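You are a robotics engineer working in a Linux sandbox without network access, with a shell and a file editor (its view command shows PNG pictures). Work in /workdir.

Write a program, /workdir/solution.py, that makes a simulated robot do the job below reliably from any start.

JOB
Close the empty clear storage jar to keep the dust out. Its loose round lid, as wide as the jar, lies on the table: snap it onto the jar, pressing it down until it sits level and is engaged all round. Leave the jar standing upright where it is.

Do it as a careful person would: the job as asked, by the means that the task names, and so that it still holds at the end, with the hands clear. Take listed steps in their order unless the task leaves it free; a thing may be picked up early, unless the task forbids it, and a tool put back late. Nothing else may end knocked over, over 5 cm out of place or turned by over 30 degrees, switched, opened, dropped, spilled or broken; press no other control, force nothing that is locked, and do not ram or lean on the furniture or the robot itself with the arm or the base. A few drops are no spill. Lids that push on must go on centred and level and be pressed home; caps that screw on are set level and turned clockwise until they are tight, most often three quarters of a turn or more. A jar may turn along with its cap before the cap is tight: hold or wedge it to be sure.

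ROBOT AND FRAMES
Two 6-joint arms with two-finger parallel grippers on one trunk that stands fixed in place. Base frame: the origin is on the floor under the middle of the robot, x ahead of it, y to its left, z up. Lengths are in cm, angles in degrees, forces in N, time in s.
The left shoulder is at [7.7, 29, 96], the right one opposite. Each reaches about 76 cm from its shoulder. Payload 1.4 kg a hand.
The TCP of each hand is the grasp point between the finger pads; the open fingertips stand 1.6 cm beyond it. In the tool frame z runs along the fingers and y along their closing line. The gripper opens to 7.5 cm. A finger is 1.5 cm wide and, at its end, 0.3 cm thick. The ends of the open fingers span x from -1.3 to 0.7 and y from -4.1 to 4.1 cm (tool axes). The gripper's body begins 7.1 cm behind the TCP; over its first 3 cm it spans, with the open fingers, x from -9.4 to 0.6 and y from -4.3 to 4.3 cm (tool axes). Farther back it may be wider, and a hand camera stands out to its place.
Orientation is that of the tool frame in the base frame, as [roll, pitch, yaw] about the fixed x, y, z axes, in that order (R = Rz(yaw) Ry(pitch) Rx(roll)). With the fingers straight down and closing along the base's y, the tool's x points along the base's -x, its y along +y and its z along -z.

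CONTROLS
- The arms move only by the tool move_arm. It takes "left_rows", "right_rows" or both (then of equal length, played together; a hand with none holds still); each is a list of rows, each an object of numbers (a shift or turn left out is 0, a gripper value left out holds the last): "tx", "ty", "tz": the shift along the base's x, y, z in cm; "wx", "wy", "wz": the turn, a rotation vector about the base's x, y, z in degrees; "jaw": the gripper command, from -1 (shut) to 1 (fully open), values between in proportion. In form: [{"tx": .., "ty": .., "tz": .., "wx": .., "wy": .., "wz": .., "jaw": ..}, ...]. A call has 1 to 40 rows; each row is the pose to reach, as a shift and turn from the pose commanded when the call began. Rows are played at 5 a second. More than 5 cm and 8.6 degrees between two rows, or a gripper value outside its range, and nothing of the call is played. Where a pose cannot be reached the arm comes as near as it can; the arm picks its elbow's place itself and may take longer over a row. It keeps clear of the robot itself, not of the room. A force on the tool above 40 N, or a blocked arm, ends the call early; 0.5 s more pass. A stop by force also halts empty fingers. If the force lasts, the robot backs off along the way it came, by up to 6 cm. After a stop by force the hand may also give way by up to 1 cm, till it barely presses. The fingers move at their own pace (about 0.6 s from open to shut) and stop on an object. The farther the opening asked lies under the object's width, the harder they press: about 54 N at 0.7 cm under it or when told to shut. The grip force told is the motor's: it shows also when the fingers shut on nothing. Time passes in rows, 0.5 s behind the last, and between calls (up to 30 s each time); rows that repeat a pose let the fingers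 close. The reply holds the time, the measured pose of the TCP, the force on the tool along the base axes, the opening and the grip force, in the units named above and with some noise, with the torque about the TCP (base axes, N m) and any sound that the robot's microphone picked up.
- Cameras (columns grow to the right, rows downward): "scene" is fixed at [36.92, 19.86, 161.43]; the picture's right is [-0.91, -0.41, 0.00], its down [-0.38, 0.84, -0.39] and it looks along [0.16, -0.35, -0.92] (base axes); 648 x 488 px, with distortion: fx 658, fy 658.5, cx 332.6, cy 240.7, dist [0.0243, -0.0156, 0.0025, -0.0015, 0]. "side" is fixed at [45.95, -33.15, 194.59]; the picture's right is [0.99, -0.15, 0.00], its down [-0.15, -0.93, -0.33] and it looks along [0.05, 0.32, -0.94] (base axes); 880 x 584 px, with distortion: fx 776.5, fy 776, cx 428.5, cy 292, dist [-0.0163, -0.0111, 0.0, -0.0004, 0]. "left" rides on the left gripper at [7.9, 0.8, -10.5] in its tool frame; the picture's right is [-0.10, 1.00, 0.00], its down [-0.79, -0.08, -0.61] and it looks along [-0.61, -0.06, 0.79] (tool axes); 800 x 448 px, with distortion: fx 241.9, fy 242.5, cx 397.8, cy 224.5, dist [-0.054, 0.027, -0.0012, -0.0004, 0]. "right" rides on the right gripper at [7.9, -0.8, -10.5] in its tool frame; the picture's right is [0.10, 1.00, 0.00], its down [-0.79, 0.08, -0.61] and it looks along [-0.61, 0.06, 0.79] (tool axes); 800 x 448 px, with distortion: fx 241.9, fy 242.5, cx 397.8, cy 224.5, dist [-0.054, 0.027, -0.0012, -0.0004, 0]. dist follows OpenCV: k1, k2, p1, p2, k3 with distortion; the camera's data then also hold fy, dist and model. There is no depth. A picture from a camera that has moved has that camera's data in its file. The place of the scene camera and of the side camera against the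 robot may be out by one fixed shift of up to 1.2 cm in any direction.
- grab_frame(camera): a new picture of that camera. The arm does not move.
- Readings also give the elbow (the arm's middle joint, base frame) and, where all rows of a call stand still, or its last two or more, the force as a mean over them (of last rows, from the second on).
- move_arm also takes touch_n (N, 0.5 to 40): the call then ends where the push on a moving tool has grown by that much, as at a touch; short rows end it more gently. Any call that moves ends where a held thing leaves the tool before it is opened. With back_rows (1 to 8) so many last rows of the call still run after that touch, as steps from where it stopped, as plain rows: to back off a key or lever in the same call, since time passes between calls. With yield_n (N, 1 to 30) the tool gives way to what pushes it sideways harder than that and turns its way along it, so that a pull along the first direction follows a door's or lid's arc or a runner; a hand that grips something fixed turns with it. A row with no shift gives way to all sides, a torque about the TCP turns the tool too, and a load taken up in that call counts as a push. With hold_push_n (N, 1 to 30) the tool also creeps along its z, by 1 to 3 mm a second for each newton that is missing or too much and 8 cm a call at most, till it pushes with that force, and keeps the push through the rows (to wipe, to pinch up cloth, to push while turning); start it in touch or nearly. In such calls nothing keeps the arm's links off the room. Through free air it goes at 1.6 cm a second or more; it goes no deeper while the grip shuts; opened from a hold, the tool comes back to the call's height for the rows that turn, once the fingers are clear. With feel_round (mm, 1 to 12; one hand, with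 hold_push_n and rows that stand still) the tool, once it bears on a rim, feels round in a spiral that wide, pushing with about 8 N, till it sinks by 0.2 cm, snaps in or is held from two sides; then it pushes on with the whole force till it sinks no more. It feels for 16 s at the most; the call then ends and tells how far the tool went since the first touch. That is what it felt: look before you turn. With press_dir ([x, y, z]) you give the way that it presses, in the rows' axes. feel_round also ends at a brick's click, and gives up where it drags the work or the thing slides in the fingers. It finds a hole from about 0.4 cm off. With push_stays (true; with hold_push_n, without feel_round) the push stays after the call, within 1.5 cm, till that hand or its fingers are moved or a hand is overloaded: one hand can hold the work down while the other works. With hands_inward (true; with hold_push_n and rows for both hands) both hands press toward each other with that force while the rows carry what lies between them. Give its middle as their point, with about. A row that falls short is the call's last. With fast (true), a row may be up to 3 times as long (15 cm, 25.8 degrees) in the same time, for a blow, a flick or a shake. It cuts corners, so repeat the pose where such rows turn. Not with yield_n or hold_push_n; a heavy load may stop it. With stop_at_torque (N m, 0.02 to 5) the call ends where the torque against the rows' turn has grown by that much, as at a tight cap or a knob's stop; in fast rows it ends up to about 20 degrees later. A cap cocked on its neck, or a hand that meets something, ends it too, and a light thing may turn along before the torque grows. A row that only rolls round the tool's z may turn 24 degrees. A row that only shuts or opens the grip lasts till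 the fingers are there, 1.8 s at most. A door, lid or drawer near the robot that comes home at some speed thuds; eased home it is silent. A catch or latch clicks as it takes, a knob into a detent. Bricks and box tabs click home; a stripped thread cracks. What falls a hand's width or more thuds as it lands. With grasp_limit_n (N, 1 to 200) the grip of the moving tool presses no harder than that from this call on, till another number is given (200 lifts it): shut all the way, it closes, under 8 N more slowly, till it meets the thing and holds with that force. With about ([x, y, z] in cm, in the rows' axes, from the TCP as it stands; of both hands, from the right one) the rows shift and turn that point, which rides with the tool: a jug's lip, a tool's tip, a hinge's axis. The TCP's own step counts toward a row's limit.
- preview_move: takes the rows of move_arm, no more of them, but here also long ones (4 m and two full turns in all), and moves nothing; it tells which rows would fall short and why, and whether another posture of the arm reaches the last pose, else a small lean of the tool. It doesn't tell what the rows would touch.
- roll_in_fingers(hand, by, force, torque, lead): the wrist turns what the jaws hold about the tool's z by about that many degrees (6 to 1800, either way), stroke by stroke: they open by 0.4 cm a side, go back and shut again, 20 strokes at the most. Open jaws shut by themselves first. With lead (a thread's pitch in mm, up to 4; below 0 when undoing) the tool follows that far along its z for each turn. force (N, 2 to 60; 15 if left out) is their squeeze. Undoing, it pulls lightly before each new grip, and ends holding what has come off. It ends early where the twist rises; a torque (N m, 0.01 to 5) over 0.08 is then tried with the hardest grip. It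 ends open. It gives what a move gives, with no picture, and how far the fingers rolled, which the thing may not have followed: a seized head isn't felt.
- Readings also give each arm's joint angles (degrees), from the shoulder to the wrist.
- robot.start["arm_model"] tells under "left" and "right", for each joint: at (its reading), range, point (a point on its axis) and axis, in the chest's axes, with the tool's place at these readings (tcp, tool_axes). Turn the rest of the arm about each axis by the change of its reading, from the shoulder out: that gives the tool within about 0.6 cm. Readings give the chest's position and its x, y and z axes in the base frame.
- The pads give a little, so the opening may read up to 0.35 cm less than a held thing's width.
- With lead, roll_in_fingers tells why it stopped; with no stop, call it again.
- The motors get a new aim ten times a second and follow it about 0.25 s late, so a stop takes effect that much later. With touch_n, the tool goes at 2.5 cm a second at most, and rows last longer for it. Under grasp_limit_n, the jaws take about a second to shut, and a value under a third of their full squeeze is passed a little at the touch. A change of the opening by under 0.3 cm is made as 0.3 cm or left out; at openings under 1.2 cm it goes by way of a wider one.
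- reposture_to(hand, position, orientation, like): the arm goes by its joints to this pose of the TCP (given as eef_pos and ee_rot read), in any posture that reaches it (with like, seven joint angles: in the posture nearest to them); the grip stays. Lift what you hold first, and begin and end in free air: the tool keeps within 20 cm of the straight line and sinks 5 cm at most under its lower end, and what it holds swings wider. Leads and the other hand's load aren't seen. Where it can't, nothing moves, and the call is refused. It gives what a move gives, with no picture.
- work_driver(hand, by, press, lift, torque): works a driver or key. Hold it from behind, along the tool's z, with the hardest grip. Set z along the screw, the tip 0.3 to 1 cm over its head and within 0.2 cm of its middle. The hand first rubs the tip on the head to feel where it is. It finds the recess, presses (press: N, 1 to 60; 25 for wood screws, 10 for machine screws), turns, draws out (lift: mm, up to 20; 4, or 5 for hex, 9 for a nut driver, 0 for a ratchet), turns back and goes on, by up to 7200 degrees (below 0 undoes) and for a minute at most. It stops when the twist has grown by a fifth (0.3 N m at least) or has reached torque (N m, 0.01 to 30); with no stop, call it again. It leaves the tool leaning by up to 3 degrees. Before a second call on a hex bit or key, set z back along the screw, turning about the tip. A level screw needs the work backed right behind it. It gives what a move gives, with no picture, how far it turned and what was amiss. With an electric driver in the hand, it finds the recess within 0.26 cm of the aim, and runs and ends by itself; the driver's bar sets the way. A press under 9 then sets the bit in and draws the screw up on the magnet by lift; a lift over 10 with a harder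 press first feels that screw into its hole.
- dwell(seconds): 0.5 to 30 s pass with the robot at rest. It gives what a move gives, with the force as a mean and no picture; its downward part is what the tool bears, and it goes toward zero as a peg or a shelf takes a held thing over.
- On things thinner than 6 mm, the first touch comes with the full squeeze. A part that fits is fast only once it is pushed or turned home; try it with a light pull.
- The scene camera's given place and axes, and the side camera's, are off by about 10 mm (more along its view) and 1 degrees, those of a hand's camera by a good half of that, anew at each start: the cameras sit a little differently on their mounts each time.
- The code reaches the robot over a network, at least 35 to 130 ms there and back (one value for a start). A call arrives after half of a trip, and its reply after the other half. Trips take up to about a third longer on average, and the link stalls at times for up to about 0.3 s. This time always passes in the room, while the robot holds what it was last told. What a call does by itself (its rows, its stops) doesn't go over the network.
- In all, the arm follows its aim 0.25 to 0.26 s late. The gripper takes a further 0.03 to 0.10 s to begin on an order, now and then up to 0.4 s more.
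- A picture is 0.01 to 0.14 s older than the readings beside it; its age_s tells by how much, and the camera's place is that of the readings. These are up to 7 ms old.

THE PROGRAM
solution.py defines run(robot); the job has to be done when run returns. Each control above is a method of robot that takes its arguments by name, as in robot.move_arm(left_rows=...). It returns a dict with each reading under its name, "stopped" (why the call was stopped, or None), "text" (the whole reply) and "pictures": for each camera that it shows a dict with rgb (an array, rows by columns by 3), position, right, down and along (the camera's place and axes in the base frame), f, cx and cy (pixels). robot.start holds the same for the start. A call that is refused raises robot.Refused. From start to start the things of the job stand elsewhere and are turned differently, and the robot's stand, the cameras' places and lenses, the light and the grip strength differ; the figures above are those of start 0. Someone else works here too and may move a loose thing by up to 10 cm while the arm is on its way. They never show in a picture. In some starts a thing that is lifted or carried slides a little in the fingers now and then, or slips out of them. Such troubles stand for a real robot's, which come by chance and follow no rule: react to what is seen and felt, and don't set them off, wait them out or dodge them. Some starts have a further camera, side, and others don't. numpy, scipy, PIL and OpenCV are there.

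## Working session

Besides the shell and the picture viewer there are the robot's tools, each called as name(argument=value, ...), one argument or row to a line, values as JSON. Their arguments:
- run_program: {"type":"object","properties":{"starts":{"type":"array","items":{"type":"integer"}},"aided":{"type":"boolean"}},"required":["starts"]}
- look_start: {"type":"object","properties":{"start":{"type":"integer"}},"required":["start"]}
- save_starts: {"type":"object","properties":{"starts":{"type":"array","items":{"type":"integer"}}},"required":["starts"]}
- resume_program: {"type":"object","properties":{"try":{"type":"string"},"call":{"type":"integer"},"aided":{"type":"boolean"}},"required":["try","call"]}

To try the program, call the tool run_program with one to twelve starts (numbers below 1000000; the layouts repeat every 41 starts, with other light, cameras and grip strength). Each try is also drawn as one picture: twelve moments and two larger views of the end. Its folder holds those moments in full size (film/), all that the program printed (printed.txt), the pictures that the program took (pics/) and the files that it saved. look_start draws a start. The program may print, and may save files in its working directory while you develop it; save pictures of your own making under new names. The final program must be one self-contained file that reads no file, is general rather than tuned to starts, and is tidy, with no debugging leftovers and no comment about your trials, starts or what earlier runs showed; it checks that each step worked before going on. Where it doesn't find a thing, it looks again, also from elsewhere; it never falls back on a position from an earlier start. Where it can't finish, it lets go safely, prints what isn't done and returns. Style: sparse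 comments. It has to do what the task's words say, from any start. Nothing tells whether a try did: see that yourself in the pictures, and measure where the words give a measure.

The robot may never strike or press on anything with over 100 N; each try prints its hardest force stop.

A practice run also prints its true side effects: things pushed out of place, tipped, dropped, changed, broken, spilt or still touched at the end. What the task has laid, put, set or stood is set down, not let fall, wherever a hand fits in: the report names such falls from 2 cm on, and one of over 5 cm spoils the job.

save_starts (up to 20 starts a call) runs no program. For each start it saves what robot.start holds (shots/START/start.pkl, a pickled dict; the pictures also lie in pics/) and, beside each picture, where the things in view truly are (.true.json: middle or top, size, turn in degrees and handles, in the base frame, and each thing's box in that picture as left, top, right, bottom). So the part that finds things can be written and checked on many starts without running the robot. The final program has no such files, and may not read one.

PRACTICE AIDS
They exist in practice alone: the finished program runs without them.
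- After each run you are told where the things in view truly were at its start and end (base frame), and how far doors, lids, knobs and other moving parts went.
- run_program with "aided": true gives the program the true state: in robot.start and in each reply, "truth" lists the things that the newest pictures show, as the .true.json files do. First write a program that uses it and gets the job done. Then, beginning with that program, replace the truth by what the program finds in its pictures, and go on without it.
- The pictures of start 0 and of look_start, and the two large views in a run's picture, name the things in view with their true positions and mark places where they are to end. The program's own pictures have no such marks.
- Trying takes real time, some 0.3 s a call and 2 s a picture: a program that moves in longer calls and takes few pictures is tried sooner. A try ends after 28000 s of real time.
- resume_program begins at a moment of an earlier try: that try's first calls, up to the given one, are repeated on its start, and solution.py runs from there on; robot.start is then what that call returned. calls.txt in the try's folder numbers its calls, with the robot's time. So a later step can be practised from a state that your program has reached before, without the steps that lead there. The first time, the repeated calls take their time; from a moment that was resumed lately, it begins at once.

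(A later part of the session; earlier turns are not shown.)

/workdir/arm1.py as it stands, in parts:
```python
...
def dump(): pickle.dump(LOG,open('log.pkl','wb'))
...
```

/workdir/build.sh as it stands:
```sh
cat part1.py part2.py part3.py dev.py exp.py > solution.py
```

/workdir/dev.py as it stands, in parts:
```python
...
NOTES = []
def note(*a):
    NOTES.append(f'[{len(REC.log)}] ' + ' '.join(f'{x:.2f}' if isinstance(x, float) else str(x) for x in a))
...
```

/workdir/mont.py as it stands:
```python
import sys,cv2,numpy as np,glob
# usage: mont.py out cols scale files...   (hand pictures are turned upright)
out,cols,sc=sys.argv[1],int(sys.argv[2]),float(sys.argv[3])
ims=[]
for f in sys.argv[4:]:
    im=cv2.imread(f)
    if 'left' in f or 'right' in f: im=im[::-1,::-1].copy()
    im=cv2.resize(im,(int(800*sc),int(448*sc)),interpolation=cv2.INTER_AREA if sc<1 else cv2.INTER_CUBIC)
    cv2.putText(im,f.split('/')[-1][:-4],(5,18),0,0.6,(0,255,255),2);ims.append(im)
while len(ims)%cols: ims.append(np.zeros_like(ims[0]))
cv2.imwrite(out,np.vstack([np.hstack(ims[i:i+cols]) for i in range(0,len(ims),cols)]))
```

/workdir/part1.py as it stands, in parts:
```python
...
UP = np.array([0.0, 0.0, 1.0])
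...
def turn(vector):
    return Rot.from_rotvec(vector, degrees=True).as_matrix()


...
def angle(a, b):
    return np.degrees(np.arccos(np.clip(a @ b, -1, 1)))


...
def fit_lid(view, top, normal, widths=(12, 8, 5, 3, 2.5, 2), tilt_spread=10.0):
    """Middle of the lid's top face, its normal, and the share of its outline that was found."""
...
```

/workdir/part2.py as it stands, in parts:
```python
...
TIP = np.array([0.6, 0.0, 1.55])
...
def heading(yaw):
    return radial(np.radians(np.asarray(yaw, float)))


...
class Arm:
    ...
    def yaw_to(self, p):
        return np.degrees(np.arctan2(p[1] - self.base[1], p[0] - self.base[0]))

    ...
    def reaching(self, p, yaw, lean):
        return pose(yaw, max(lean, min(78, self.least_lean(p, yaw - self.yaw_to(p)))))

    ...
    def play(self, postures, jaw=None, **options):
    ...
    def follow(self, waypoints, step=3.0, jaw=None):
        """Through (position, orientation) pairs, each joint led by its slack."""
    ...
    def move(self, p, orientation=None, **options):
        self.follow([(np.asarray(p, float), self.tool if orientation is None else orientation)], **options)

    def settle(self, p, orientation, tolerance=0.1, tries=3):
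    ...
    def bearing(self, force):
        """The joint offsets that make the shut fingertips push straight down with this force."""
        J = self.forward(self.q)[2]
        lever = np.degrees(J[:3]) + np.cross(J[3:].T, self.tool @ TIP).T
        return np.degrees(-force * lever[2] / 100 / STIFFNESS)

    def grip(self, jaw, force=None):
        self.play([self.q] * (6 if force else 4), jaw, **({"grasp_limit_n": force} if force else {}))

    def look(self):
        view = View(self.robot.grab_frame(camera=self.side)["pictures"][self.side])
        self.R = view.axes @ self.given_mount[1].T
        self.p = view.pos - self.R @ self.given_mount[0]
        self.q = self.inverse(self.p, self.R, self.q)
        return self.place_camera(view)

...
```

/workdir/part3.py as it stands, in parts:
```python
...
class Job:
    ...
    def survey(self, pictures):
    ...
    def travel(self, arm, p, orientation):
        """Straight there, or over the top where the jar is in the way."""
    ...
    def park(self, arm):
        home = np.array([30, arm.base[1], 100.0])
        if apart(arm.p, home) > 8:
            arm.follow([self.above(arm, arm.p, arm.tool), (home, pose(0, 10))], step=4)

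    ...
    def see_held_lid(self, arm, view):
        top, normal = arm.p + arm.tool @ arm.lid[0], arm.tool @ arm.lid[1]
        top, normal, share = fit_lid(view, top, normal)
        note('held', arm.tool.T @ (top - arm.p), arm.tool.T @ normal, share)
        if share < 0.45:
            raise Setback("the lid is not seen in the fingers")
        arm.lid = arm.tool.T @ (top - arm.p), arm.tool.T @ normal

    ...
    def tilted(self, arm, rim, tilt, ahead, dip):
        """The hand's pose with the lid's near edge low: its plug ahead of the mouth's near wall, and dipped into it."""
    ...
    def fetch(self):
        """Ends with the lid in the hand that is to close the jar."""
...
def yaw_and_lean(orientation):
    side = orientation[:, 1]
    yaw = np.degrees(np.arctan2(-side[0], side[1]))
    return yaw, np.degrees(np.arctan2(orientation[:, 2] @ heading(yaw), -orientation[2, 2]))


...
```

```bash
cd /workdir && cat > exp.py <<'EOF'
def true_rim(J, arm, tag=None):
    v = arm.look(); J.see_held_lid(arm, v); t = REC.truth
    if 'jar' not in t or 'lid' not in t: note('no truth', list(t)[:4]); return J.jar + (11.5 + arm.height_error) * UP
    rim = arm.p + arm.tool @ (arm.lid[0] - 0.89 * arm.lid[1]) - (np.array(t['lid']['centre']) - t['jar']['centre'] - 5.75 * UP)
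    DATA.append(dict(tag=tag, call=len(REC.log) - 1, pos=v.pos, axes=v.axes, rim=rim, top=arm.p + arm.tool @ arm.lid[0], normal=arm.tool @ arm.lid[1], truth=t, yaw=arm.yaw_to(rim), prior=J.jar + (11.5 + arm.height_error) * UP))
    note('rim', tag, rim, 'lean', yaw_and_lean(arm.tool)[1], 'tilt', angle(arm.tool @ arm.lid[1], UP), t['lid']['tilt'])
    return rim
RESUME = ()
DATA = []
def brief(arm, tag, rim):
    v = arm.look(); t = REC.truth
    DATA.append(dict(tag=tag, call=len(REC.log) - 1, pos=v.pos, axes=v.axes, rim=rim, truth=t, yaw=arm.yaw_to(rim)))
    if 'jar' not in t or 'lid' not in t: note('T', tag, 'no truth'); return v
    d = turn([0, 0, -arm.yaw_to(t['jar']['centre'])]) @ (np.array(t['lid']['centre']) - t['jar']['centre'] - 5.75 * UP)
    note('T', tag, f"{d} t{t['lid']['tilt']} j{t['jar']['tilt']}", t['jar']['centre'])
    return v
def main(robot):
  try:
    J = Job(robot); J.survey(robot.start['pictures'])
    arm = J.fetch()
    rim = J.jar + (11.5 + arm.height_error) * UP
    for tag, tilt, ahead, dip in (('far', 0, -13, -7), ('mid', 0, -5, -4.5), ('near', 18, 0.3, -2.0)):
        J.travel(arm, *J.tilted(arm, rim, tilt, ahead, dip)[:2])
        rim = true_rim(J, arm, tag)
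    for k in range(2):
        p, R, t = J.tilted(arm, rim, 18, 0.3, -0.6)
        if k == 0: arm.move(p, R, step=1)
        arm.settle(p, R); rim = true_rim(J, arm, 'close')
    arm.follow([J.tilted(arm, rim, 18, a, d)[:2] for a, d in ((0.3, 0), (0.05, 1.0))], step=0.3); brief(arm, 'held', rim)
    arm.grip(1); brief(arm, 'open', rim); arm.lid = None
    yaw = arm.yaw_to(rim); top = rim + 1.2 * UP
    arm.move(arm.p + 2 * UP - 1.0 * heading(yaw), step=0.7)
    p = top + 3.5 * UP - 3 * heading(yaw)
    arm.move(p, arm.reaching(p, yaw, 38), step=1.5)
    v = brief(arm, 'check', rim)
    top, n, sh = fit_lid(v, top, UP); note('T seen', top - rim, np.degrees(n[:2]), sh)
    arm.grip(-1, 25)
    R = arm.reaching(top + 0.5 * UP - 1.0 * heading(yaw), yaw, 40); p = top - R @ TIP
    arm.move(p + 1.2 * UP, R, step=1); arm.settle(p + 1.2 * UP, R, 0.15, 2)
    v = brief(arm, 'shut', rim)
    top, n, sh = fit_lid(v, top, UP); note('T seen', top - rim, np.degrees(n[:2]), sh, 'lean', yaw_and_lean(R)[1])
    p = top - R @ TIP
    arm.move(p + 0.3 * UP, R, step=0.3); note('near', arm.p - p)
    d = arm.bearing(1.0); q = arm.q
    arm.play([q + d * f for f in (*np.linspace(0, 2, 8), *np.linspace(3, 14, 12), 14, 14, 14, 14, *np.linspace(12, 0, 8))])
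    arm.move(p + 3 * UP - heading(yaw), R, step=1)
    brief(arm, 'pressed', rim)
    J.park(arm)
  finally:
    pickle.dump(DATA, open('data.pkl', 'wb'))
    print('\n'.join(n[:150] for n in NOTES if '] T' in n or 'HEARD' in n or 'STOP' in n))
EOF
sh build.sh && python -c "import solution"
```

```text
(no output)
```

run_program(
  starts=[8,33,22,11],
  aided=true,
)

```text
start 8: the program ran to its end; ended at 88 s after 65 calls; force stops 0; side effects: none; picture: runs/021_start8/film.png
truly, at the start (base frame, cm): glass storage jar middle [62.3, 13.2, 79.7], turned -27.0 degrees; lid middle [64.0, -10.0, 74.9], turned -90.0 degrees
truly, at the end (base frame, cm): glass storage jar middle [62.4, 13.2, 79.7], turned -27.0 degrees; lid middle [62.4, 13.2, 85.7], turned -67.0 degrees
truly, parts that move: temperature dial turns from 0 (shut) to 270 (open) degrees: 0 at the start, 0 to 0 on the way, 0 at the end
[50] T held [-0.34  0.11  1.25] t19 j0 [62.4, 13.1, 79.7]
[52] T open [0.   0.   0.35] t0 j0 [62.4, 13.2, 79.7]
[55] T check [0.   0.   0.35] t0 j0 [62.4, 13.2, 79.7]
[55] T seen [0.15 0.17 0.95] [-0.15 -0.96] 0.87
[60] T shut [0.   0.   0.35] t0 j0 [62.4, 13.2, 79.7]
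[60] T seen [0.1  0.15 1.05] [ 0.12 -0.47] 0.82 lean 40.00
[62] HEARD snap
[64] T pressed [0.   0.   0.25] t0 j0 [62.4, 13.2, 79.7]
[64] T pressed [0.   0.   0.25] t0 j0 [62.4, 13.2, 79.7]

start 33: the program ran to its end; ended at 100 s after 67 calls; force stops 0; side effects: none; picture: runs/021_start33/film.png
truly, at the start (base frame, cm): glass storage jar middle [75.1, 6.1, 79.7], turned 22.0 degrees; lid middle [64.0, -10.0, 74.9], turned -90.0 degrees
truly, at the end (base frame, cm): glass storage jar middle [75.2, 6.0, 79.7], turned 21.0 degrees
truly, parts that move: temperature dial turns from 0 (shut) to 270 (open) degrees: 0 at the start, 0 to 0 on the way, 0 at the end; meter range dial turns from 0 (shut) to 180 (open) degrees: 0 at the start, 0 to 0 on the way, 0 at the end
[52] T held [-0.16  0.16  1.55] t17 j0 [75.2, 6.0, 79.7]
[54] T open [-0.03  0.09  0.35] t0 j0 [75.2, 6.0, 79.7]
[57] T check [-0.03  0.09  0.35] t0 j0 [75.2, 6.0, 79.7]
[57] T seen [ 0.16 -0.01  1.09] [-0.01  0.59] 0.80
[59] HEARD snap
[62] T shut [-0.03  0.09  0.35] t0 j0 [75.2, 6.0, 79.7]
[62] T seen [ 0.04 -0.01  1.32] [0.07 0.72] 0.75 lean 62.50
[66] T pressed [-0.03  0.09  0.35] t0 j0 [75.2, 6.0, 79.7]
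[66] T pressed [-0.03  0.09  0.35] t0 j0 [75.2, 6.0, 79.7]

start 22: the program ran to its end; ended at 62 s after 43 calls; force stops 0; side effects: none; picture: runs/021_start22/film.png
truly, at the start (base frame, cm): glass storage jar middle [60.1, -0.3, 79.7], turned -143.0 degrees; lid middle [64.0, -10.0, 74.9], turned -90.0 degrees
truly, at the end (base frame, cm): glass storage jar middle [60.2, -0.2, 79.7], turned -142.0 degrees; lid middle [60.2, -0.2, 85.8], turned -103.0 degrees
truly, parts that move: temperature dial turns from 0 (shut) to 270 (open) degrees: 0 at the start, 0 to 0 on the way, 0 at the end
[28] T held [-0.27 -0.08  1.35] t19 j0 [60.2, -0.2, 79.7]
[30] T open [0.   0.   0.35] t0 j0 [60.2, -0.2, 79.7]
[33] T check [0.   0.   0.35] t0 j0 [60.2, -0.2, 79.7]
[33] T seen [-0.05  0.06  0.92] [1.03 0.08] 0.98
[38] T shut [0.   0.   0.35] t0 j0 [60.2, -0.2, 79.7]
[38] T seen [-0.04  0.07  1.06] [ 0.52 -0.14] 0.93 lean 40.00
[40] HEARD snap
[42] T pressed [0.   0.   0.35] t0 j0 [60.2, -0.2, 79.7]
[42] T pressed [0.   0.   0.35] t0 j0 [60.2, -0.2, 79.7]

start 11: the program ran to its end; ended at 95 s after 68 calls; force stops 0; side effects: none; picture: runs/021_start11/film.png
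truly, at the start (base frame, cm): glass storage jar middle [75.6, 17.6, 79.7], turned 180.0 degrees; lid middle [64.0, -10.0, 74.9], turned -90.0 degrees
truly, at the end (base frame, cm): glass storage jar middle [75.6, 17.6, 79.7], turned 180.0 degrees
truly, parts that move: temperature dial turns from 0 (shut) to 270 (open) degrees: 0 at the start, 0 to 0 on the way, 0 at the end; volume shaft turns from 0 (shut) to 300 (open) degrees: 0 at the start, 0 to 0 on the way, 0 at the end
[53] T held [-0.3  -0.05  1.15] t17 j0 [75.6, 17.6, 79.7]
[55] T open [0.   0.   0.35] t0 j0 [75.6, 17.6, 79.7]
[58] T check [0.   0.   0.35] t0 j0 [75.6, 17.6, 79.7]
[58] T seen [0.01 0.25 1.09] [-0.17 -0.16] 0.85
[63] T shut [0.   0.   0.35] t0 j0 [75.6, 17.6, 79.7]
[63] T seen [0.   0.24 1.19] [-0.08  0.18] 0.78 lean 57.50
[65] HEARD snap
[67] T pressed [0.   0.   0.35] t0 j0 [75.6, 17.6, 79.7]
[67] T pressed [0.   0.   0.35] t0 j0 [75.6, 17.6, 79.7]
```

```bash
cd /workdir && python - <<'EOF'
import pickle,numpy as np
st,log=pickle.load(open('runs/021_start33/log.pkl','rb'))
for i,(n,kw,r) in enumerate(log):
    if i>=49 and n=='move_arm': print(i,len(kw['left_rows']),r['left_eef_pos'],r['left_ee_rot'],r['left_ft_force'],r['left_grip_width'],r.get('heard'),r['clock'])
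print(log[58][2]['text'][-400:])
print([[round(v,1) for v in x.values()] for x in log[58][1]['left_rows']])
EOF
ls runs/021_start33/pics/*left.png | tail -10 | xargs python mont.py m.png 3 0.8
```

```text
50 9 [74.73, 5.71, 89.55] [179.5, 68.7, 159.1] [-17.8, 6.2, 0.9] 6.86 None 71.6
52 4 [74.84, 5.66, 89.73] [179.4, 69.1, 158.9] [1.9, -0.3, 0.2] 7.5 None 73.3
54 6 [73.85, 5.9, 91.11] [179.1, 68.5, 158.6] [-4.3, 1.4, -0.3] 7.5 None 75.4
55 5 [72.42, 6.19, 92.02] [-178.4, 62.2, 160.4] [-9.8, 4.2, -1.5] 7.5 None 77.3
57 6 [72.35, 6.22, 91.59] [-178.5, 62.0, 160.4] [14.7, -4.8, -0.3] 1.9 None 80.5
58 5 [74.6, 5.66, 91.58] [-178.6, 67.8, 160.5] [8.3, -3.3, 1.3] 0.0 snap 82.2
59 3 [74.56, 5.42, 91.36] [-178.7, 67.8, 160.3] [10.2, -3.4, 0.4] 0.0 None 83.6
60 3 [74.51, 5.57, 90.99] [-178.8, 67.4, 160.3] [-11.3, 3.6, -0.1] 0.0 None 84.9
62 5 [74.46, 5.67, 89.95] [-178.8, 67.1, 160.4] [-3.4, 0.5, 0.2] 0.0 None 86.9
63 32 [74.57, 5.77, 90.38] [-179.1, 67.3, 160.2] [10.2, -2.7, -0.2] 0.0 None 94.2
64 5 [73.36, 6.03, 92.74] [-178.5, 66.8, 160.4] [-0.9, -0.9, -0.4] 0.0 None 95.8
66 15 [29.91, 29.89, 99.84] [-178.9, 15.3, 179.7] [-2.3, -1.0, -0.9] 0.0 None 99.8
9.6, -179.9]
right_ft_force: [-1.0, -0.3, 1.5]
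right_torque: [-0.05, 0.01, 0.01]
right_grip_width: 7.5
right_finger_force: 0.0
right_joint angles: [-0.5, -6.2, 0.0, 104.5, 72.1, 89.9, -0.5]
right_elbow: [5.19, -29.99, 122.19]
left joints allow a turn about the tool's z of: [110.0, -120.0]
chest position: [0.0, -0.0, 95.98]
chest axes: [[1.0, 0.0, 0.0], [0.0, 1.0, 0.0], [0.0, 0.0, 1.0]]
heard: snap
[[0.7, 0.0, -1.6, -0.2, -1.1, 0.3], [1.5, -0.1, -1.8, -0.8, -2.7, 0.3], [2.2, -0.3, -2.1, -1.3, -4.4, 0.4], [2.2, -0.3, -2.1, -1.3, -4.4, 0.4], [2.1, -0.6, -1.2, -1.6, -4.8, 0.1]]
```

View /workdir/m.png

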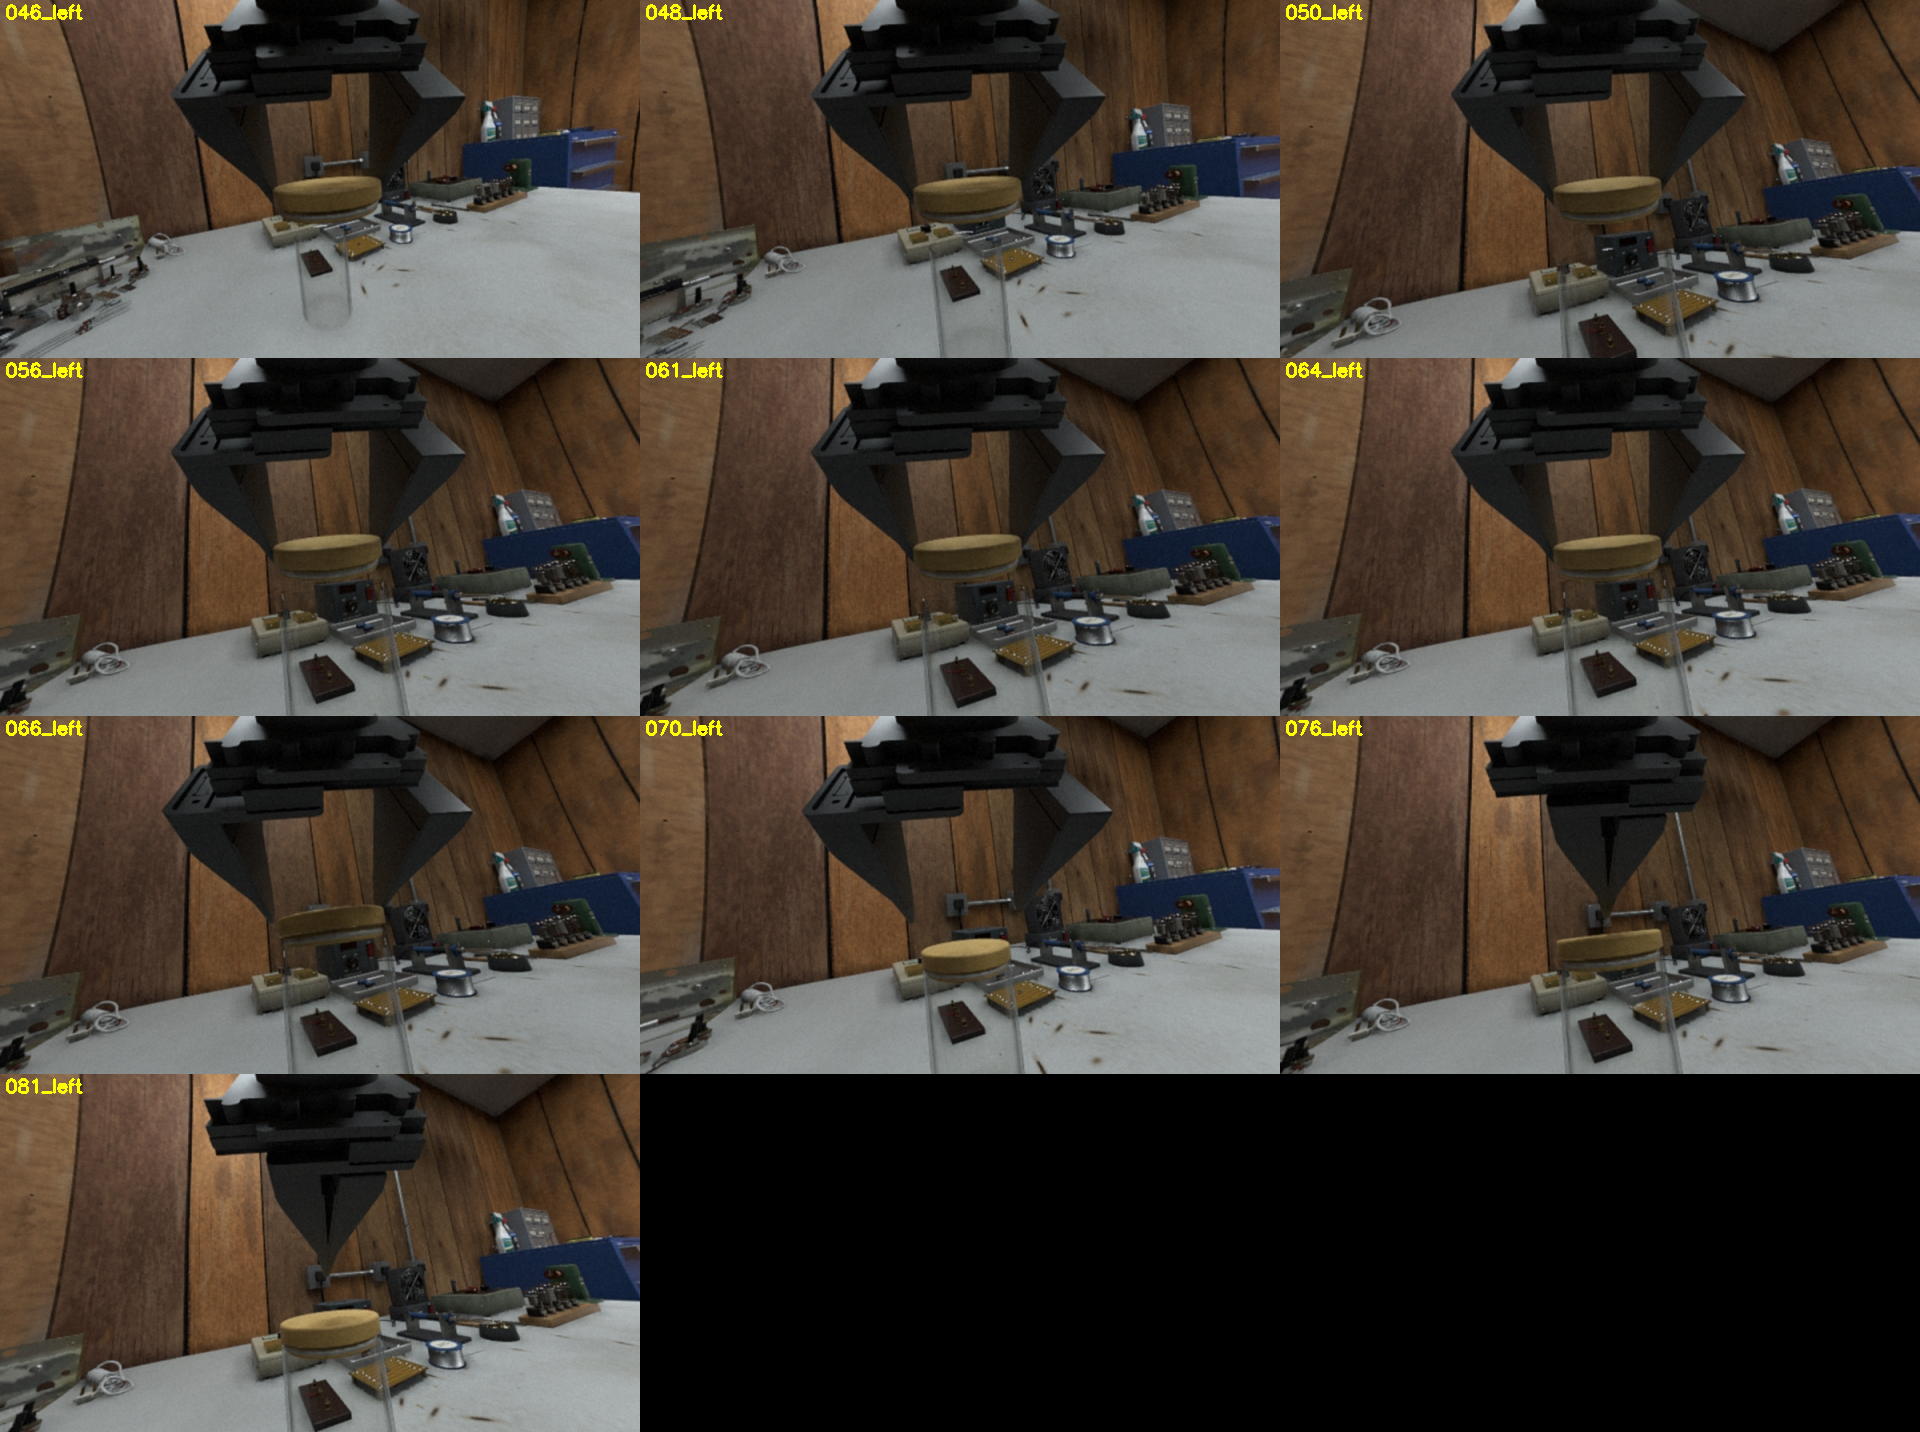

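run_program(
  starts=[15,17,24,31,38,23,26,13,18,10,4,30],
  aided=true,
)

```text
start 15: the program ran to its end; ended at 63 s after 45 calls; force stops 0; side effects: none; picture: runs/022_start15/film.png
truly, at the start (base frame, cm): glass storage jar middle [66.6, -5.0, 79.7], turned -180.0 degrees; lid middle [69.0, -15.0, 74.9], turned -90.0 degrees
truly, at the end (base frame, cm): glass storage jar middle [66.7, -5.0, 79.7], turned -180.0 degrees
truly, parts that move: temperature dial turns from 0 (shut) to 270 (open) degrees: 0 at the start, 0 to 0 on the way, 0 at the end
[30] T held [-0.41  0.06  1.35] t19 j0 [66.7, -5.0, 79.7]
[32] T open [-0.09  0.04  0.35] t0 j0 [66.7, -5.0, 79.7]
[35] T check [-0.09  0.04  0.35] t0 j0 [66.7, -5.0, 79.7]
[35] T seen [-0.12  0.04  0.96] [0.32 0.41] 0.90
[40] T shut [-0.09  0.04  0.35] t0 j0 [66.7, -5.0, 79.7]
[40] T seen [-0.06  0.05  1.09] [-0.25 -0.05] 0.83 lean 44.50
[41] HEARD snap
[44] T pressed [-0.09  0.04  0.35] t0 j0 [66.7, -5.0, 79.7]
[44] T pressed [-0.09  0.04  0.35] t0 j0 [66.7, -5.0, 79.7]

start 17: the program ran to its end; ended at 61 s after 43 calls; force stops 0; side effects: none; picture: runs/022_start17/film.png
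truly, at the start (base frame, cm): glass storage jar middle [69.1, -5.3, 79.7], turned 104.0 degrees; lid middle [69.0, -15.0, 74.9], turned -90.0 degrees
truly, at the end (base frame, cm): glass storage jar middle [69.2, -5.3, 79.7], turned 104.0 degrees
truly, parts that move: temperature dial turns from 0 (shut) to 270 (open) degrees: 0 at the start, 0 to 0 on the way, 0 at the end
[29] T held [-0.32  0.02  1.15] t17 j0 [69.2, -5.3, 79.7]
[31] T open [0.   0.   0.35] t0 j0 [69.2, -5.3, 79.7]
[34] T check [0.   0.   0.35] t0 j0 [69.2, -5.3, 79.7]
[34] T seen [-0.12  0.14  1.14] [0.03 0.37] 0.90
[38] T shut [0.   0.   0.35] t0 j0 [69.2, -5.3, 79.7]
[38] T seen [-0.06  0.17  1.17] [-0.45  0.26] 0.86 lean 49.50
[39] HEARD snap
[42] T pressed [0.   0.   0.35] t0 j0 [69.2, -5.3, 79.7]
[42] T pressed [0.   0.   0.35] t0 j0 [69.2, -5.3, 79.7]

start 24: the program ran to its end; ended at 64 s after 47 calls; force stops 0; side effects: none; picture: runs/022_start24/film.png
truly, at the start (base frame, cm): glass storage jar middle [66.0, -5.3, 79.7], turned -109.0 degrees; lid middle [59.0, -15.0, 74.9], turned -90.0 degrees
truly, at the end (base frame, cm): glass storage jar middle [66.1, -5.3, 79.7], turned -109.0 degrees
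truly, parts that move: temperature dial turns from 0 (shut) to 270 (open) degrees: 0 at the start, 0 to 0 on the way, 0 at the end; meter range dial turns from 0 (shut) to 180 (open) degrees: 0 at the start, 0 to 0 on the way, 0 at the end
[33] T held [-0.18  0.08  1.25] t18 j0 [66.1, -5.3, 79.7]
[35] T open [0.   0.   0.35] t0 j0 [66.1, -5.3, 79.7]
[38] T check [0.   0.   0.35] t0 j0 [66.1, -5.3, 79.7]
[38] T seen [0.27 0.19 0.83] [0.07 0.39] 0.98
[40] HEARD snap
[42] T shut [0.   0.   0.35] t0 j0 [66.1, -5.3, 79.7]
[42] T seen [0.33 0.36 0.97] [-0.18  0.09] 0.90 lean 40.00
[46] T pressed [0.   0.   0.35] t0 j0 [66.1, -5.3, 79.7]
[46] T pressed [0.   0.   0.35] t0 j0 [66.1, -5.3, 79.7]

start 31: the program ran to its end; ended at 58 s after 41 calls; force stops 0; side effects: none; picture: runs/022_start31/film.png
truly, at the start (base frame, cm): glass storage jar middle [73.1, -3.5, 79.7], turned 75.0 degrees
truly, at the end (base frame, cm): glass storage jar middle [73.2, -3.5, 79.7], turned 75.0 degrees
truly, parts that move: meter range dial turns from 0 (shut) to 180 (open) degrees: 0 at the start, 0 to 0 on the way, 0 at the end; temperature dial turns from 0 (shut) to 270 (open) degrees: 0 at the start, 0 to 0 on the way, 0 at the end
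[28] T held [-0.41  0.05  1.25] t19 j0 [73.2, -3.5, 79.7]
[30] T open [-0.09  0.04  0.35] t0 j0 [73.2, -3.5, 79.7]
[33] T check [-0.09  0.04  0.35] t0 j0 [73.2, -3.5, 79.7]
[33] T seen [0.04 0.   1.3 ] [-0.97 -1.04] 0.68
[36] T shut [-0.09  0.04  0.35] t0 j0 [73.2, -3.5, 79.7]
[36] T seen [-1.04 -1.01  1.16] [ 0.89 -0.32] 0.57 lean 65.50
[38] HEARD snap
[40] T pressed [0.   0.   0.25] t0 j0 [73.2, -3.5, 79.7]
[40] T pressed [0.   0.   0.25] t0 j0 [73.2, -3.5, 79.7]

start 38: the program ran to its end; ended at 92 s after 64 calls; force stops 0; side effects: none; picture: runs/022_start38/film.png
truly, at the start (base frame, cm): glass storage jar middle [76.6, 12.4, 79.7], turned -177.0 degrees
truly, at the end (base frame, cm): glass storage jar middle [76.6, 12.4, 79.7], turned -177.0 degrees
truly, parts that move: temperature dial turns from 0 (shut) to 270 (open) degrees: 0 at the start, 0 to 0 on the way, 0 at the end; volume shaft turns from 0 (shut) to 300 (open) degrees: 0 at the start, 0 to 0 on the way, 0 at the end; meter range dial turns from 0 (shut) to 180 (open) degrees: 0 at the start, 0 to 0 on the way, 0 at the end
[50] T held [-0.32  0.02  1.15] t16 j0 [76.7, 12.4, 79.7]
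[52] T open [0.   0.   0.35] t0 j0 [76.6, 12.4, 79.7]
[55] T check [0.   0.   0.35] t0 j0 [76.6, 12.4, 79.7]
[55] T seen [ 0.1  -0.12  1.02] [-0.38 -0.5 ] 0.87
[58] HEARD snap
[59] T shut [0.   0.   0.35] t0 j0 [76.6, 12.4, 79.7]
[59] T seen [ 0.09 -0.02  1.2 ] [-0.14 -0.37] 0.76 lean 63.00
[63] T pressed [0.   0.   0.35] t0 j0 [76.6, 12.4, 79.7]
[63] T pressed [0.   0.   0.35] t0 j0 [76.6, 12.4, 79.7]

start 23: the program ran to its end; ended at 90 s after 64 calls; force stops 0; side effects: none; picture: runs/022_start23/film.png
truly, at the start (base frame, cm): glass storage jar middle [73.1, 3.9, 79.7], turned -106.0 degrees; lid middle [64.0, -15.0, 74.9], turned -90.0 degrees
truly, at the end (base frame, cm): glass storage jar middle [73.2, 3.8, 79.7], turned -106.0 degrees
truly, parts that move: temperature dial turns from 0 (shut) to 270 (open) degrees: 0 at the start, 0 to 0 on the way, 0 at the end; meter range dial turns from 0 (shut) to 180 (open) degrees: 0 at the start, 0 to 0 on the way, 0 at the end
[49] T held [-0.35  0.08  1.25] t18 j0 [73.2, 3.8, 79.7]
[51] T open [0.   0.   0.35] t0 j0 [73.2, 3.8, 79.7]
[54] T check [0.   0.   0.35] t0 j0 [73.2, 3.8, 79.7]
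[54] T seen [ 0.15 -0.    1.2 ] [-0.1   0.44] 0.83
[59] T shut [0.   0.   0.35] t0 j0 [73.2, 3.8, 79.7]
[59] T seen [0.18 0.01 1.39] [-1.65  1.28] 0.88 lean 62.00
[61] HEARD snap
[63] T pressed [0.   0.   0.25] t0 j0 [73.2, 3.8, 79.7]
[63] T pressed [0.   0.   0.25] t0 j0 [73.2, 3.8, 79.7]

start 26: the program ran to its end; ended at 59 s after 43 calls; force stops 0; side effects: none; picture: runs/022_start26/film.png
truly, at the start (base frame, cm): glass storage jar middle [68.6, 7.6, 79.7], turned 154.0 degrees
truly, at the end (base frame, cm): glass storage jar middle [68.7, 7.6, 79.7], turned 154.0 degrees
truly, parts that move: temperature dial turns from 0 (shut) to 270 (open) degrees: 0 at the start, 0 to 0 on the way, 0 at the end; soldering station switch turns from 0 (shut) to 24 (open) degrees: -0 at the start, -0 to -0 on the way, -0 at the end
[28] T held [-0.31  0.07  1.25] t18 j0 [68.7, 7.7, 79.7]
[30] T open [-0.03  0.14  0.35] t0 j0 [68.7, 7.6, 79.7]
[33] T check [-0.03  0.14  0.35] t0 j0 [68.7, 7.6, 79.7]
[33] T seen [-0.01  0.01  1.19] [-0.04 -0.27] 0.81
[38] T shut [-0.03  0.14  0.35] t0 j0 [68.7, 7.6, 79.7]
[38] T seen [-0.79 -0.19  1.2 ] [-1.73 -1.5 ] 0.69 lean 66.00
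[40] HEARD snap
[42] T pressed [0.   0.   0.25] t0 j0 [68.7, 7.6, 79.7]
[42] T pressed [0.   0.   0.25] t0 j0 [68.7, 7.6, 79.7]

start 13: the program ran to its end; ended at 97 s after 69 calls; force stops 0; side effects: none; picture: runs/022_start13/film.png
truly, at the start (base frame, cm): glass storage jar middle [69.0, 19.5, 79.7], turned -162.0 degrees; lid middle [69.0, -10.0, 74.9], turned -90.0 degrees
truly, at the end (base frame, cm): glass storage jar middle [69.1, 19.5, 79.7], turned -162.0 degrees; lid middle [69.2, 19.5, 85.8], turned -62.0 degrees
truly, parts that move: temperature dial turns from 0 (shut) to 270 (open) degrees: 0 at the start, 0 to 0 on the way, 0 at the end; volume shaft turns from 0 (shut) to 300 (open) degrees: 0 at the start, 0 to 0 on the way, 0 at the end
[55] T held [-0.12  0.08  1.25] t18 j0 [69.1, 19.5, 79.7]
[57] T open [0.   0.   0.35] t0 j0 [69.1, 19.5, 79.7]
[60] T check [0.   0.   0.35] t0 j0 [69.1, 19.5, 79.7]
[60] T seen [ 0.05 -0.05  1.17] [0.25 0.2 ] 0.90
[64] T shut [0.   0.   0.35] t0 j0 [69.1, 19.5, 79.7]
[64] T seen [ 0.14 -0.03  1.24] [-0.    0.61] 0.76 lean 40.50
[66] HEARD snap
[68] T pressed [0.1  0.02 0.35] t0 j0 [69.1, 19.5, 79.7]
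[68] T pressed [0.1  0.02 0.35] t0 j0 [69.1, 19.5, 79.7]

start 18: the program ran to its end; ended at 63 s after 42 calls; force stops 0; side effects: none; picture: runs/022_start18/film.png
truly, at the start (base frame, cm): glass storage jar middle [64.3, 28.9, 79.7], turned 128.0 degrees; lid middle [64.0, -5.0, 74.9], turned -90.0 degrees
truly, at the end (base frame, cm): glass storage jar middle [64.4, 28.9, 79.7], turned 128.0 degrees; lid middle [64.4, 28.9, 85.8], turned -59.0 degrees
truly, parts that move: temperature dial turns from 0 (shut) to 270 (open) degrees: 0 at the start, 0 to 0 on the way, 0 at the end; volume shaft turns from 0 (shut) to 300 (open) degrees: 0 at the start, 0 to 0 on the way, 0 at the end
[27] T held [-0.3  -0.01  1.35] t19 j0 [64.4, 28.9, 79.7]
[29] T open [0.   0.   0.35] t0 j0 [64.4, 28.9, 79.7]
[32] T check [0.   0.   0.35] t0 j0 [64.4, 28.9, 79.7]
[32] T seen [0.25 0.04 0.73] [ 0.25 -0.79] 0.90
[37] T shut [0.   0.   0.35] t0 j0 [64.4, 28.9, 79.7]
[37] T seen [ 0.14 -0.07  0.88] [ 0.11 -0.36] 0.86 lean 40.00
[38] HEARD snap
[41] T pressed [0.   0.   0.35] t0 j0 [64.4, 28.9, 79.7]
[41] T pressed [0.   0.   0.35] t0 j0 [64.4, 28.9, 79.7]

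start 10: the program ran to its end; ended at 58 s after 39 calls; force stops 0; side effects: none; picture: runs/022_start10/film.png
truly, at the start (base frame, cm): glass storage jar middle [52.9, 19.6, 79.7], turned -76.0 degrees; lid middle [59.0, -10.0, 74.9], turned -90.0 degrees
truly, at the end (base frame, cm): glass storage jar middle [53.1, 19.6, 79.7], turned -76.0 degrees; lid middle [53.1, 19.6, 85.7], turned -66.0 degrees
truly, parts that move: temperature dial turns from 0 (shut) to 270 (open) degrees: 0 at the start, 0 to 0 on the way, 0 at the end; volume shaft turns from 0 (shut) to 300 (open) degrees: 0 at the start, 0 to 0 on the way, 0 at the end
[25] T held [-0.2  -0.04  1.25] t18 j0 [53.1, 19.6, 79.7]
[27] T open [0.   0.   0.35] t0 j0 [53.1, 19.6, 79.7]
[30] T check [0.   0.   0.35] t0 j0 [53.1, 19.6, 79.7]
[30] T seen [0.32 0.13 0.94] [ 0.67 -0.38] 0.92
[34] T shut [0.   0.   0.35] t0 j0 [53.1, 19.6, 79.7]
[34] T seen [ 0.3  -0.06  1.02] [ 0.22 -0.37] 0.86 lean 40.00
[36] HEARD snap
[38] T pressed [0.   0.   0.25] t0 j0 [53.1, 19.6, 79.7]
[38] T pressed [0.   0.   0.25] t0 j0 [53.1, 19.6, 79.7]

start 4: the program ran to its end; ended at 87 s after 63 calls; force stops 0; side effects: none; picture: runs/022_start4/film.png
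truly, at the start (base frame, cm): glass storage jar middle [60.8, 8.8, 79.7], turned -147.0 degrees; lid middle [59.0, -15.0, 74.9], turned -90.0 degrees
truly, at the end (base frame, cm): glass storage jar middle [60.9, 8.7, 79.7], turned -146.0 degrees; lid middle [60.9, 8.7, 85.7], turned -65.0 degrees
truly, parts that move: temperature dial turns from 0 (shut) to 270 (open) degrees: 0 at the start, 0 to 0 on the way, 0 at the end; volume shaft turns from 0 (shut) to 300 (open) degrees: 0 at the start, 0 to 0 on the way, 0 at the end
[49] T held [-0.41 -0.05  1.25] t18 j0 [61.0, 8.7, 79.7]
[51] T open [0.09 0.04 0.35] t0 j0 [60.9, 8.7, 79.7]
[54] T check [0.09 0.04 0.35] t0 j0 [60.9, 8.7, 79.7]
[54] T seen [ 0.51 -0.28  0.58] [ 0.64 -0.41] 0.86
[58] T shut [0.09 0.04 0.35] t0 j0 [60.9, 8.7, 79.7]
[58] T seen [ 0.47 -0.48  0.71] [ 0.03 -0.12] 0.82 lean 40.00
[60] HEARD snap
[62] T pressed [0.   0.   0.25] t0 j0 [60.9, 8.7, 79.7]
[62] T pressed [0.   0.   0.25] t0 j0 [60.9, 8.7, 79.7]

start 30: the program ran to its end; ended at 21 s after 15 calls; force stops 0; side effects: jar/cap is still touched; picture: runs/022_start30/film.png
truly, at the start (base frame, cm): glass storage jar middle [53.9, 13.5, 79.7], turned -13.0 degrees; lid middle [59.0, -5.0, 74.9], turned -90.0 degrees
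truly, at the end (base frame, cm): glass storage jar middle [53.9, 13.5, 79.7], turned -13.0 degrees; lid middle [58.0, -5.5, 77.8], turned -90.0 degrees; circuit board middle [82.5, -3.5, 74.8], turned -86.0 degrees; solder reel middle [80.3, -15.7, 75.5], turned -90.0 degrees; turret board middle [83.0, 7.5, 74.9], turned -96.0 degrees; yellow-violet-red power resistor middle [89.5, -6.0, 74.8], turned -90.0 degrees; glass fuse middle [89.2, -12.8, 74.7], turned -90.0 degrees; brown-black-orange power resistor middle [91.1, -6.0, 74.8], turned -88.0 degrees; glass fuse middle [91.0, -12.8, 74.7], turned -90.0 degrees; parts tray middle [93.5, -8.0, 74.9], turned -90.0 degrees; axial capacitor middle [93.7, -7.5, 74.9], turned -90.0 degrees; soldering iron middle [87.4, -25.0, 79.1], turned 180.0 degrees; brass wool tip cleaner middle [82.0, -34.5, 75.6], turned -90.0 degrees; axial capacitor middle [96.3, -7.5, 74.9], turned -90.0 degrees; soldering iron cradle middle [91.5, -25.0, 77.3], turned 0.0 degrees; temperature dial middle [101.9, -9.3, 78.2], turned to 0.0 degrees (shut 0.0, open 270.0)
truly, parts that move: temperature dial turns from 0 (shut) to 270 (open) degrees: 0 at the start, 0 to 0 on the way, 0 at the end

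^^^^^^^^^^^^^^^^^^^^^^
  File "solution.py", line 701, in pick
    self.see_held_lid(arm, arm.look())
    ~~~~~~~~~~~~~~~~~^^^^^^^^^^^^^^^^^
  File "solution.py", line 708, in see_held_lid
    raise Setback("the lid is not seen in the fingers")
<run_path>.Setback: the lid is not seen in the fingers
```

```bash
cd /workdir && cat > d1.py <<'EOF'
import pickle,glob,numpy as np
import solution as S
for f in sorted(glob.glob('runs/02[12]_*/data.pkl')):
    D=pickle.load(open(f,'rb'))
    if not D: continue
    c=[d for d in D if d['tag']=='close'][-1];R=S.turn([0,0,-c['yaw']])
    print(f[9:-9].ljust(8),'prior',R@(D[0]['prior']-c['rim']),*[f"{d['tag']} {R@(d['rim']-c['rim'])}" for d in D[:4]], 'cam',R@(c['pos']-c['rim']))
EOF
python d1.py; grep -h "calibrate\|jar from" runs/02[12]_*/notes.txt | cut -c1-100 | awk '/calibrate/{print}' | head -30; tail -14 runs/022_start30/notes.txt | head -5
```

```text
start11  prior [-1.64  2.29  0.02] far [-0.13 -0.08 -0.27] mid [-0.14 -0.04 -0.13] near [-0.05 -0.05 -0.11] close [-0.15 -0.02 -0.04] cam [-12.97   0.95   0.73]
start22  prior [ 0.05  0.39 -0.22] far [-0.07 -0.06 -0.28] mid [-0.02 -0.09 -0.21] near [ 0.03 -0.16 -0.02] close [-0.09 -0.07 -0.02] cam [-13.95  -0.73   2.59]
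start33  prior [ 0.3   0.15 -0.34] far [-0.25  0.12 -0.55] mid [ 0.06 -0.02 -0.31] near [-0.02  0.06  0.16] close [-0.2   0.    0.09] cam [-13.19   1.05   1.37]
start8   prior [-0.92  0.88  0.18] far [ 0.09  0.21 -0.3 ] mid [ 0.    0.07 -0.21] near [-0.01  0.01  0.01] close [ 0.03 -0.04  0.07] cam [-11.51   0.86   1.69]
start10  prior [-0.57  0.03  0.22] far [-0.13  0.08 -0.13] mid [ 0.01 -0.03 -0.08] near [ 0.07 -0.04  0.  ] close [0.03 0.01 0.  ] cam [-13.44   0.4    0.54]
start13  prior [0.5  0.15 0.17] far [-0.16  0.03 -0.08] mid [-0.14  0.11 -0.03] near [-0.07  0.13  0.05] close [-0.1  -0.12  0.12] cam [-13.78   1.17   0.93]
start15  prior [ 0.69  0.12 -0.13] far [-0.13 -0.09 -0.28] mid [-0.04 -0.09 -0.17] near [-0.01 -0.05 -0.04] close [ 0.02  0.03 -0.1 ] cam [-14.04  -0.89   1.06]
start17  prior [-0.22  0.23 -0.11] far [-0.13 -0.05 -0.16] mid [-0.19 -0.07 -0.12] near [-0.03 -0.13  0.  ] close [-0.02 -0.04 -0.08] cam [-13.4   -1.29   0.89]
start18  prior [-0.56  0.45 -0.01] far [ 0.03  0.06 -0.21] mid [-0.03  0.03 -0.23] near [-0.04 -0.02  0.03] close [-0.03  0.   -0.  ] cam [-13.21   1.     0.51]
start23  prior [-0.18  1.72 -0.04] far [-0.03  0.04 -0.28] mid [ 0.07  0.04 -0.05] near [ 0.   -0.05  0.04] close [ 0.05 -0.04  0.06] cam [-13.26   0.27   0.91]
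start24  prior [ 0.77 -0.36 -0.3 ] far [ 0.12  0.14 -0.37] mid [ 0.08  0.18 -0.28] near [-0.11  0.07  0.03] close [0.05 0.02 0.03] cam [-14.28  -0.49   0.7 ]
start26  prior [-0.29  0.08 -0.4 ] far [ 0.03 -0.14 -0.36] mid [ 0.01 -0.1  -0.17] near [-0.03 -0.01  0.05] close [ 0.11 -0.01 -0.04] cam [-13.2   -0.98   0.49]
start31  prior [-0.26  0.75 -0.04] far [-0.31 -0.16  0.06] mid [-0.21 -0.07  0.08] near [-0.03 -0.04  0.02] close [-0.   -0.04  0.  ] cam [-13.19  -0.84  -0.11]
start38  prior [ 1.72 -1.6  -0.21] far [ 0.05 -0.04 -0.44] mid [-0.04  0.07 -0.25] near [-0.02  0.21  0.01] close [-0.02  0.07 -0.08] cam [-12.56   0.29   0.53]
start4   prior [ 0.35 -0.09 -0.27] far [ 0.19  0.05 -0.58] mid [ 0.3  -0.17 -0.6 ] near [-0.11 -0.21 -0.06] close [ 0.05 -0.11  0.02] cam [-13.21   0.94   1.85]
[3] calibrate right [-0.   -0.38  0.66] 0.97
[23] calibrate left [ 0.31 -0.05  0.73] 0.92
[3] calibrate right [ 0.1   0.91 -0.01] 2.16
[3] calibrate right [ 0.21 -0.03  0.21] 0.57
[22] calibrate left [0.3  0.11 0.47] 1.36
[3] calibrate right [-0.09  0.37  0.8 ] 1.14
[23] calibrate left [ 0.04 -0.81  2.42] 2.62
[3] calibrate left [-0.33  0.03 -0.04] 0.80
[3] calibrate right [-0.39 -1.3  -0.66] 28.70
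[5] calibrate right [-0.46 -1.19 -1.02] 26.81
[7] calibrate right [ 0.32 -0.02  1.75] 1.69
[28] calibrate left [ 0.4  -0.1  -0.24] 1.75
[3] calibrate right [-0.14  0.08 -0.19] 0.70
[3] calibrate right [-0.43 -0.25  0.28] 1.50
[3] calibrate left [ 0.14 -0.64  0.36] 1.41
[3] calibrate right [-0.08  0.13 -1.05] 0.93
[23] calibrate left [-0.53 -0.02  0.34] 1.16
[3] calibrate right [ 0.33 -0.05 -0.23] 0.82
[3] calibrate right [-0.28  0.29  0.39] 0.94
[3] calibrate right [ 0.03 -0.73  0.89] 1.71
[3] calibrate right [ 0.01 -0.48  0.27] 1.06
[3] calibrate right [ 0.3   0.37 -0.16] 1.10
[22] calibrate left [-0.46 -0.06  1.09] 1.37
[3] calibrate right [0.05 0.13 0.45] 0.95
[22] calibrate left [ 0.16 -0.2   0.48] 0.68
    try: main(REC)
         ~~~~^^^^^
  File "solution.py", line 863, in main
    arm = J.fetch()
  File "solution.py", line 777, in fetch
```

```bash
cd /workdir && python - <<'EOF'
import pickle,glob,numpy as np,cv2
ims=[]
for f in sorted(glob.glob('runs/02[12]_*/data.pkl')):
    D=pickle.load(open(f,'rb'));st,log=pickle.load(open(f.replace('data','log'),'rb'))
    if D: r=log[[d for d in D if d['tag']=='close'][-1]['call']][2]
    else: r=log[-1][2]
    im=list(r['pictures'].values())[0]['rgb'][::-1,::-1,::-1][190:,270:530].copy()
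    im=cv2.resize(im,None,fx=1.8,fy=1.8,interpolation=cv2.INTER_CUBIC);cv2.putText(im,f[9:-9],(5,18),0,0.6,(0,255,255),2);ims.append(im)
cv2.imwrite('m.png',np.vstack([np.hstack(ims[i:i+4]) for i in range(0,16,4)]))
EOF
```

```text
(no output)
```

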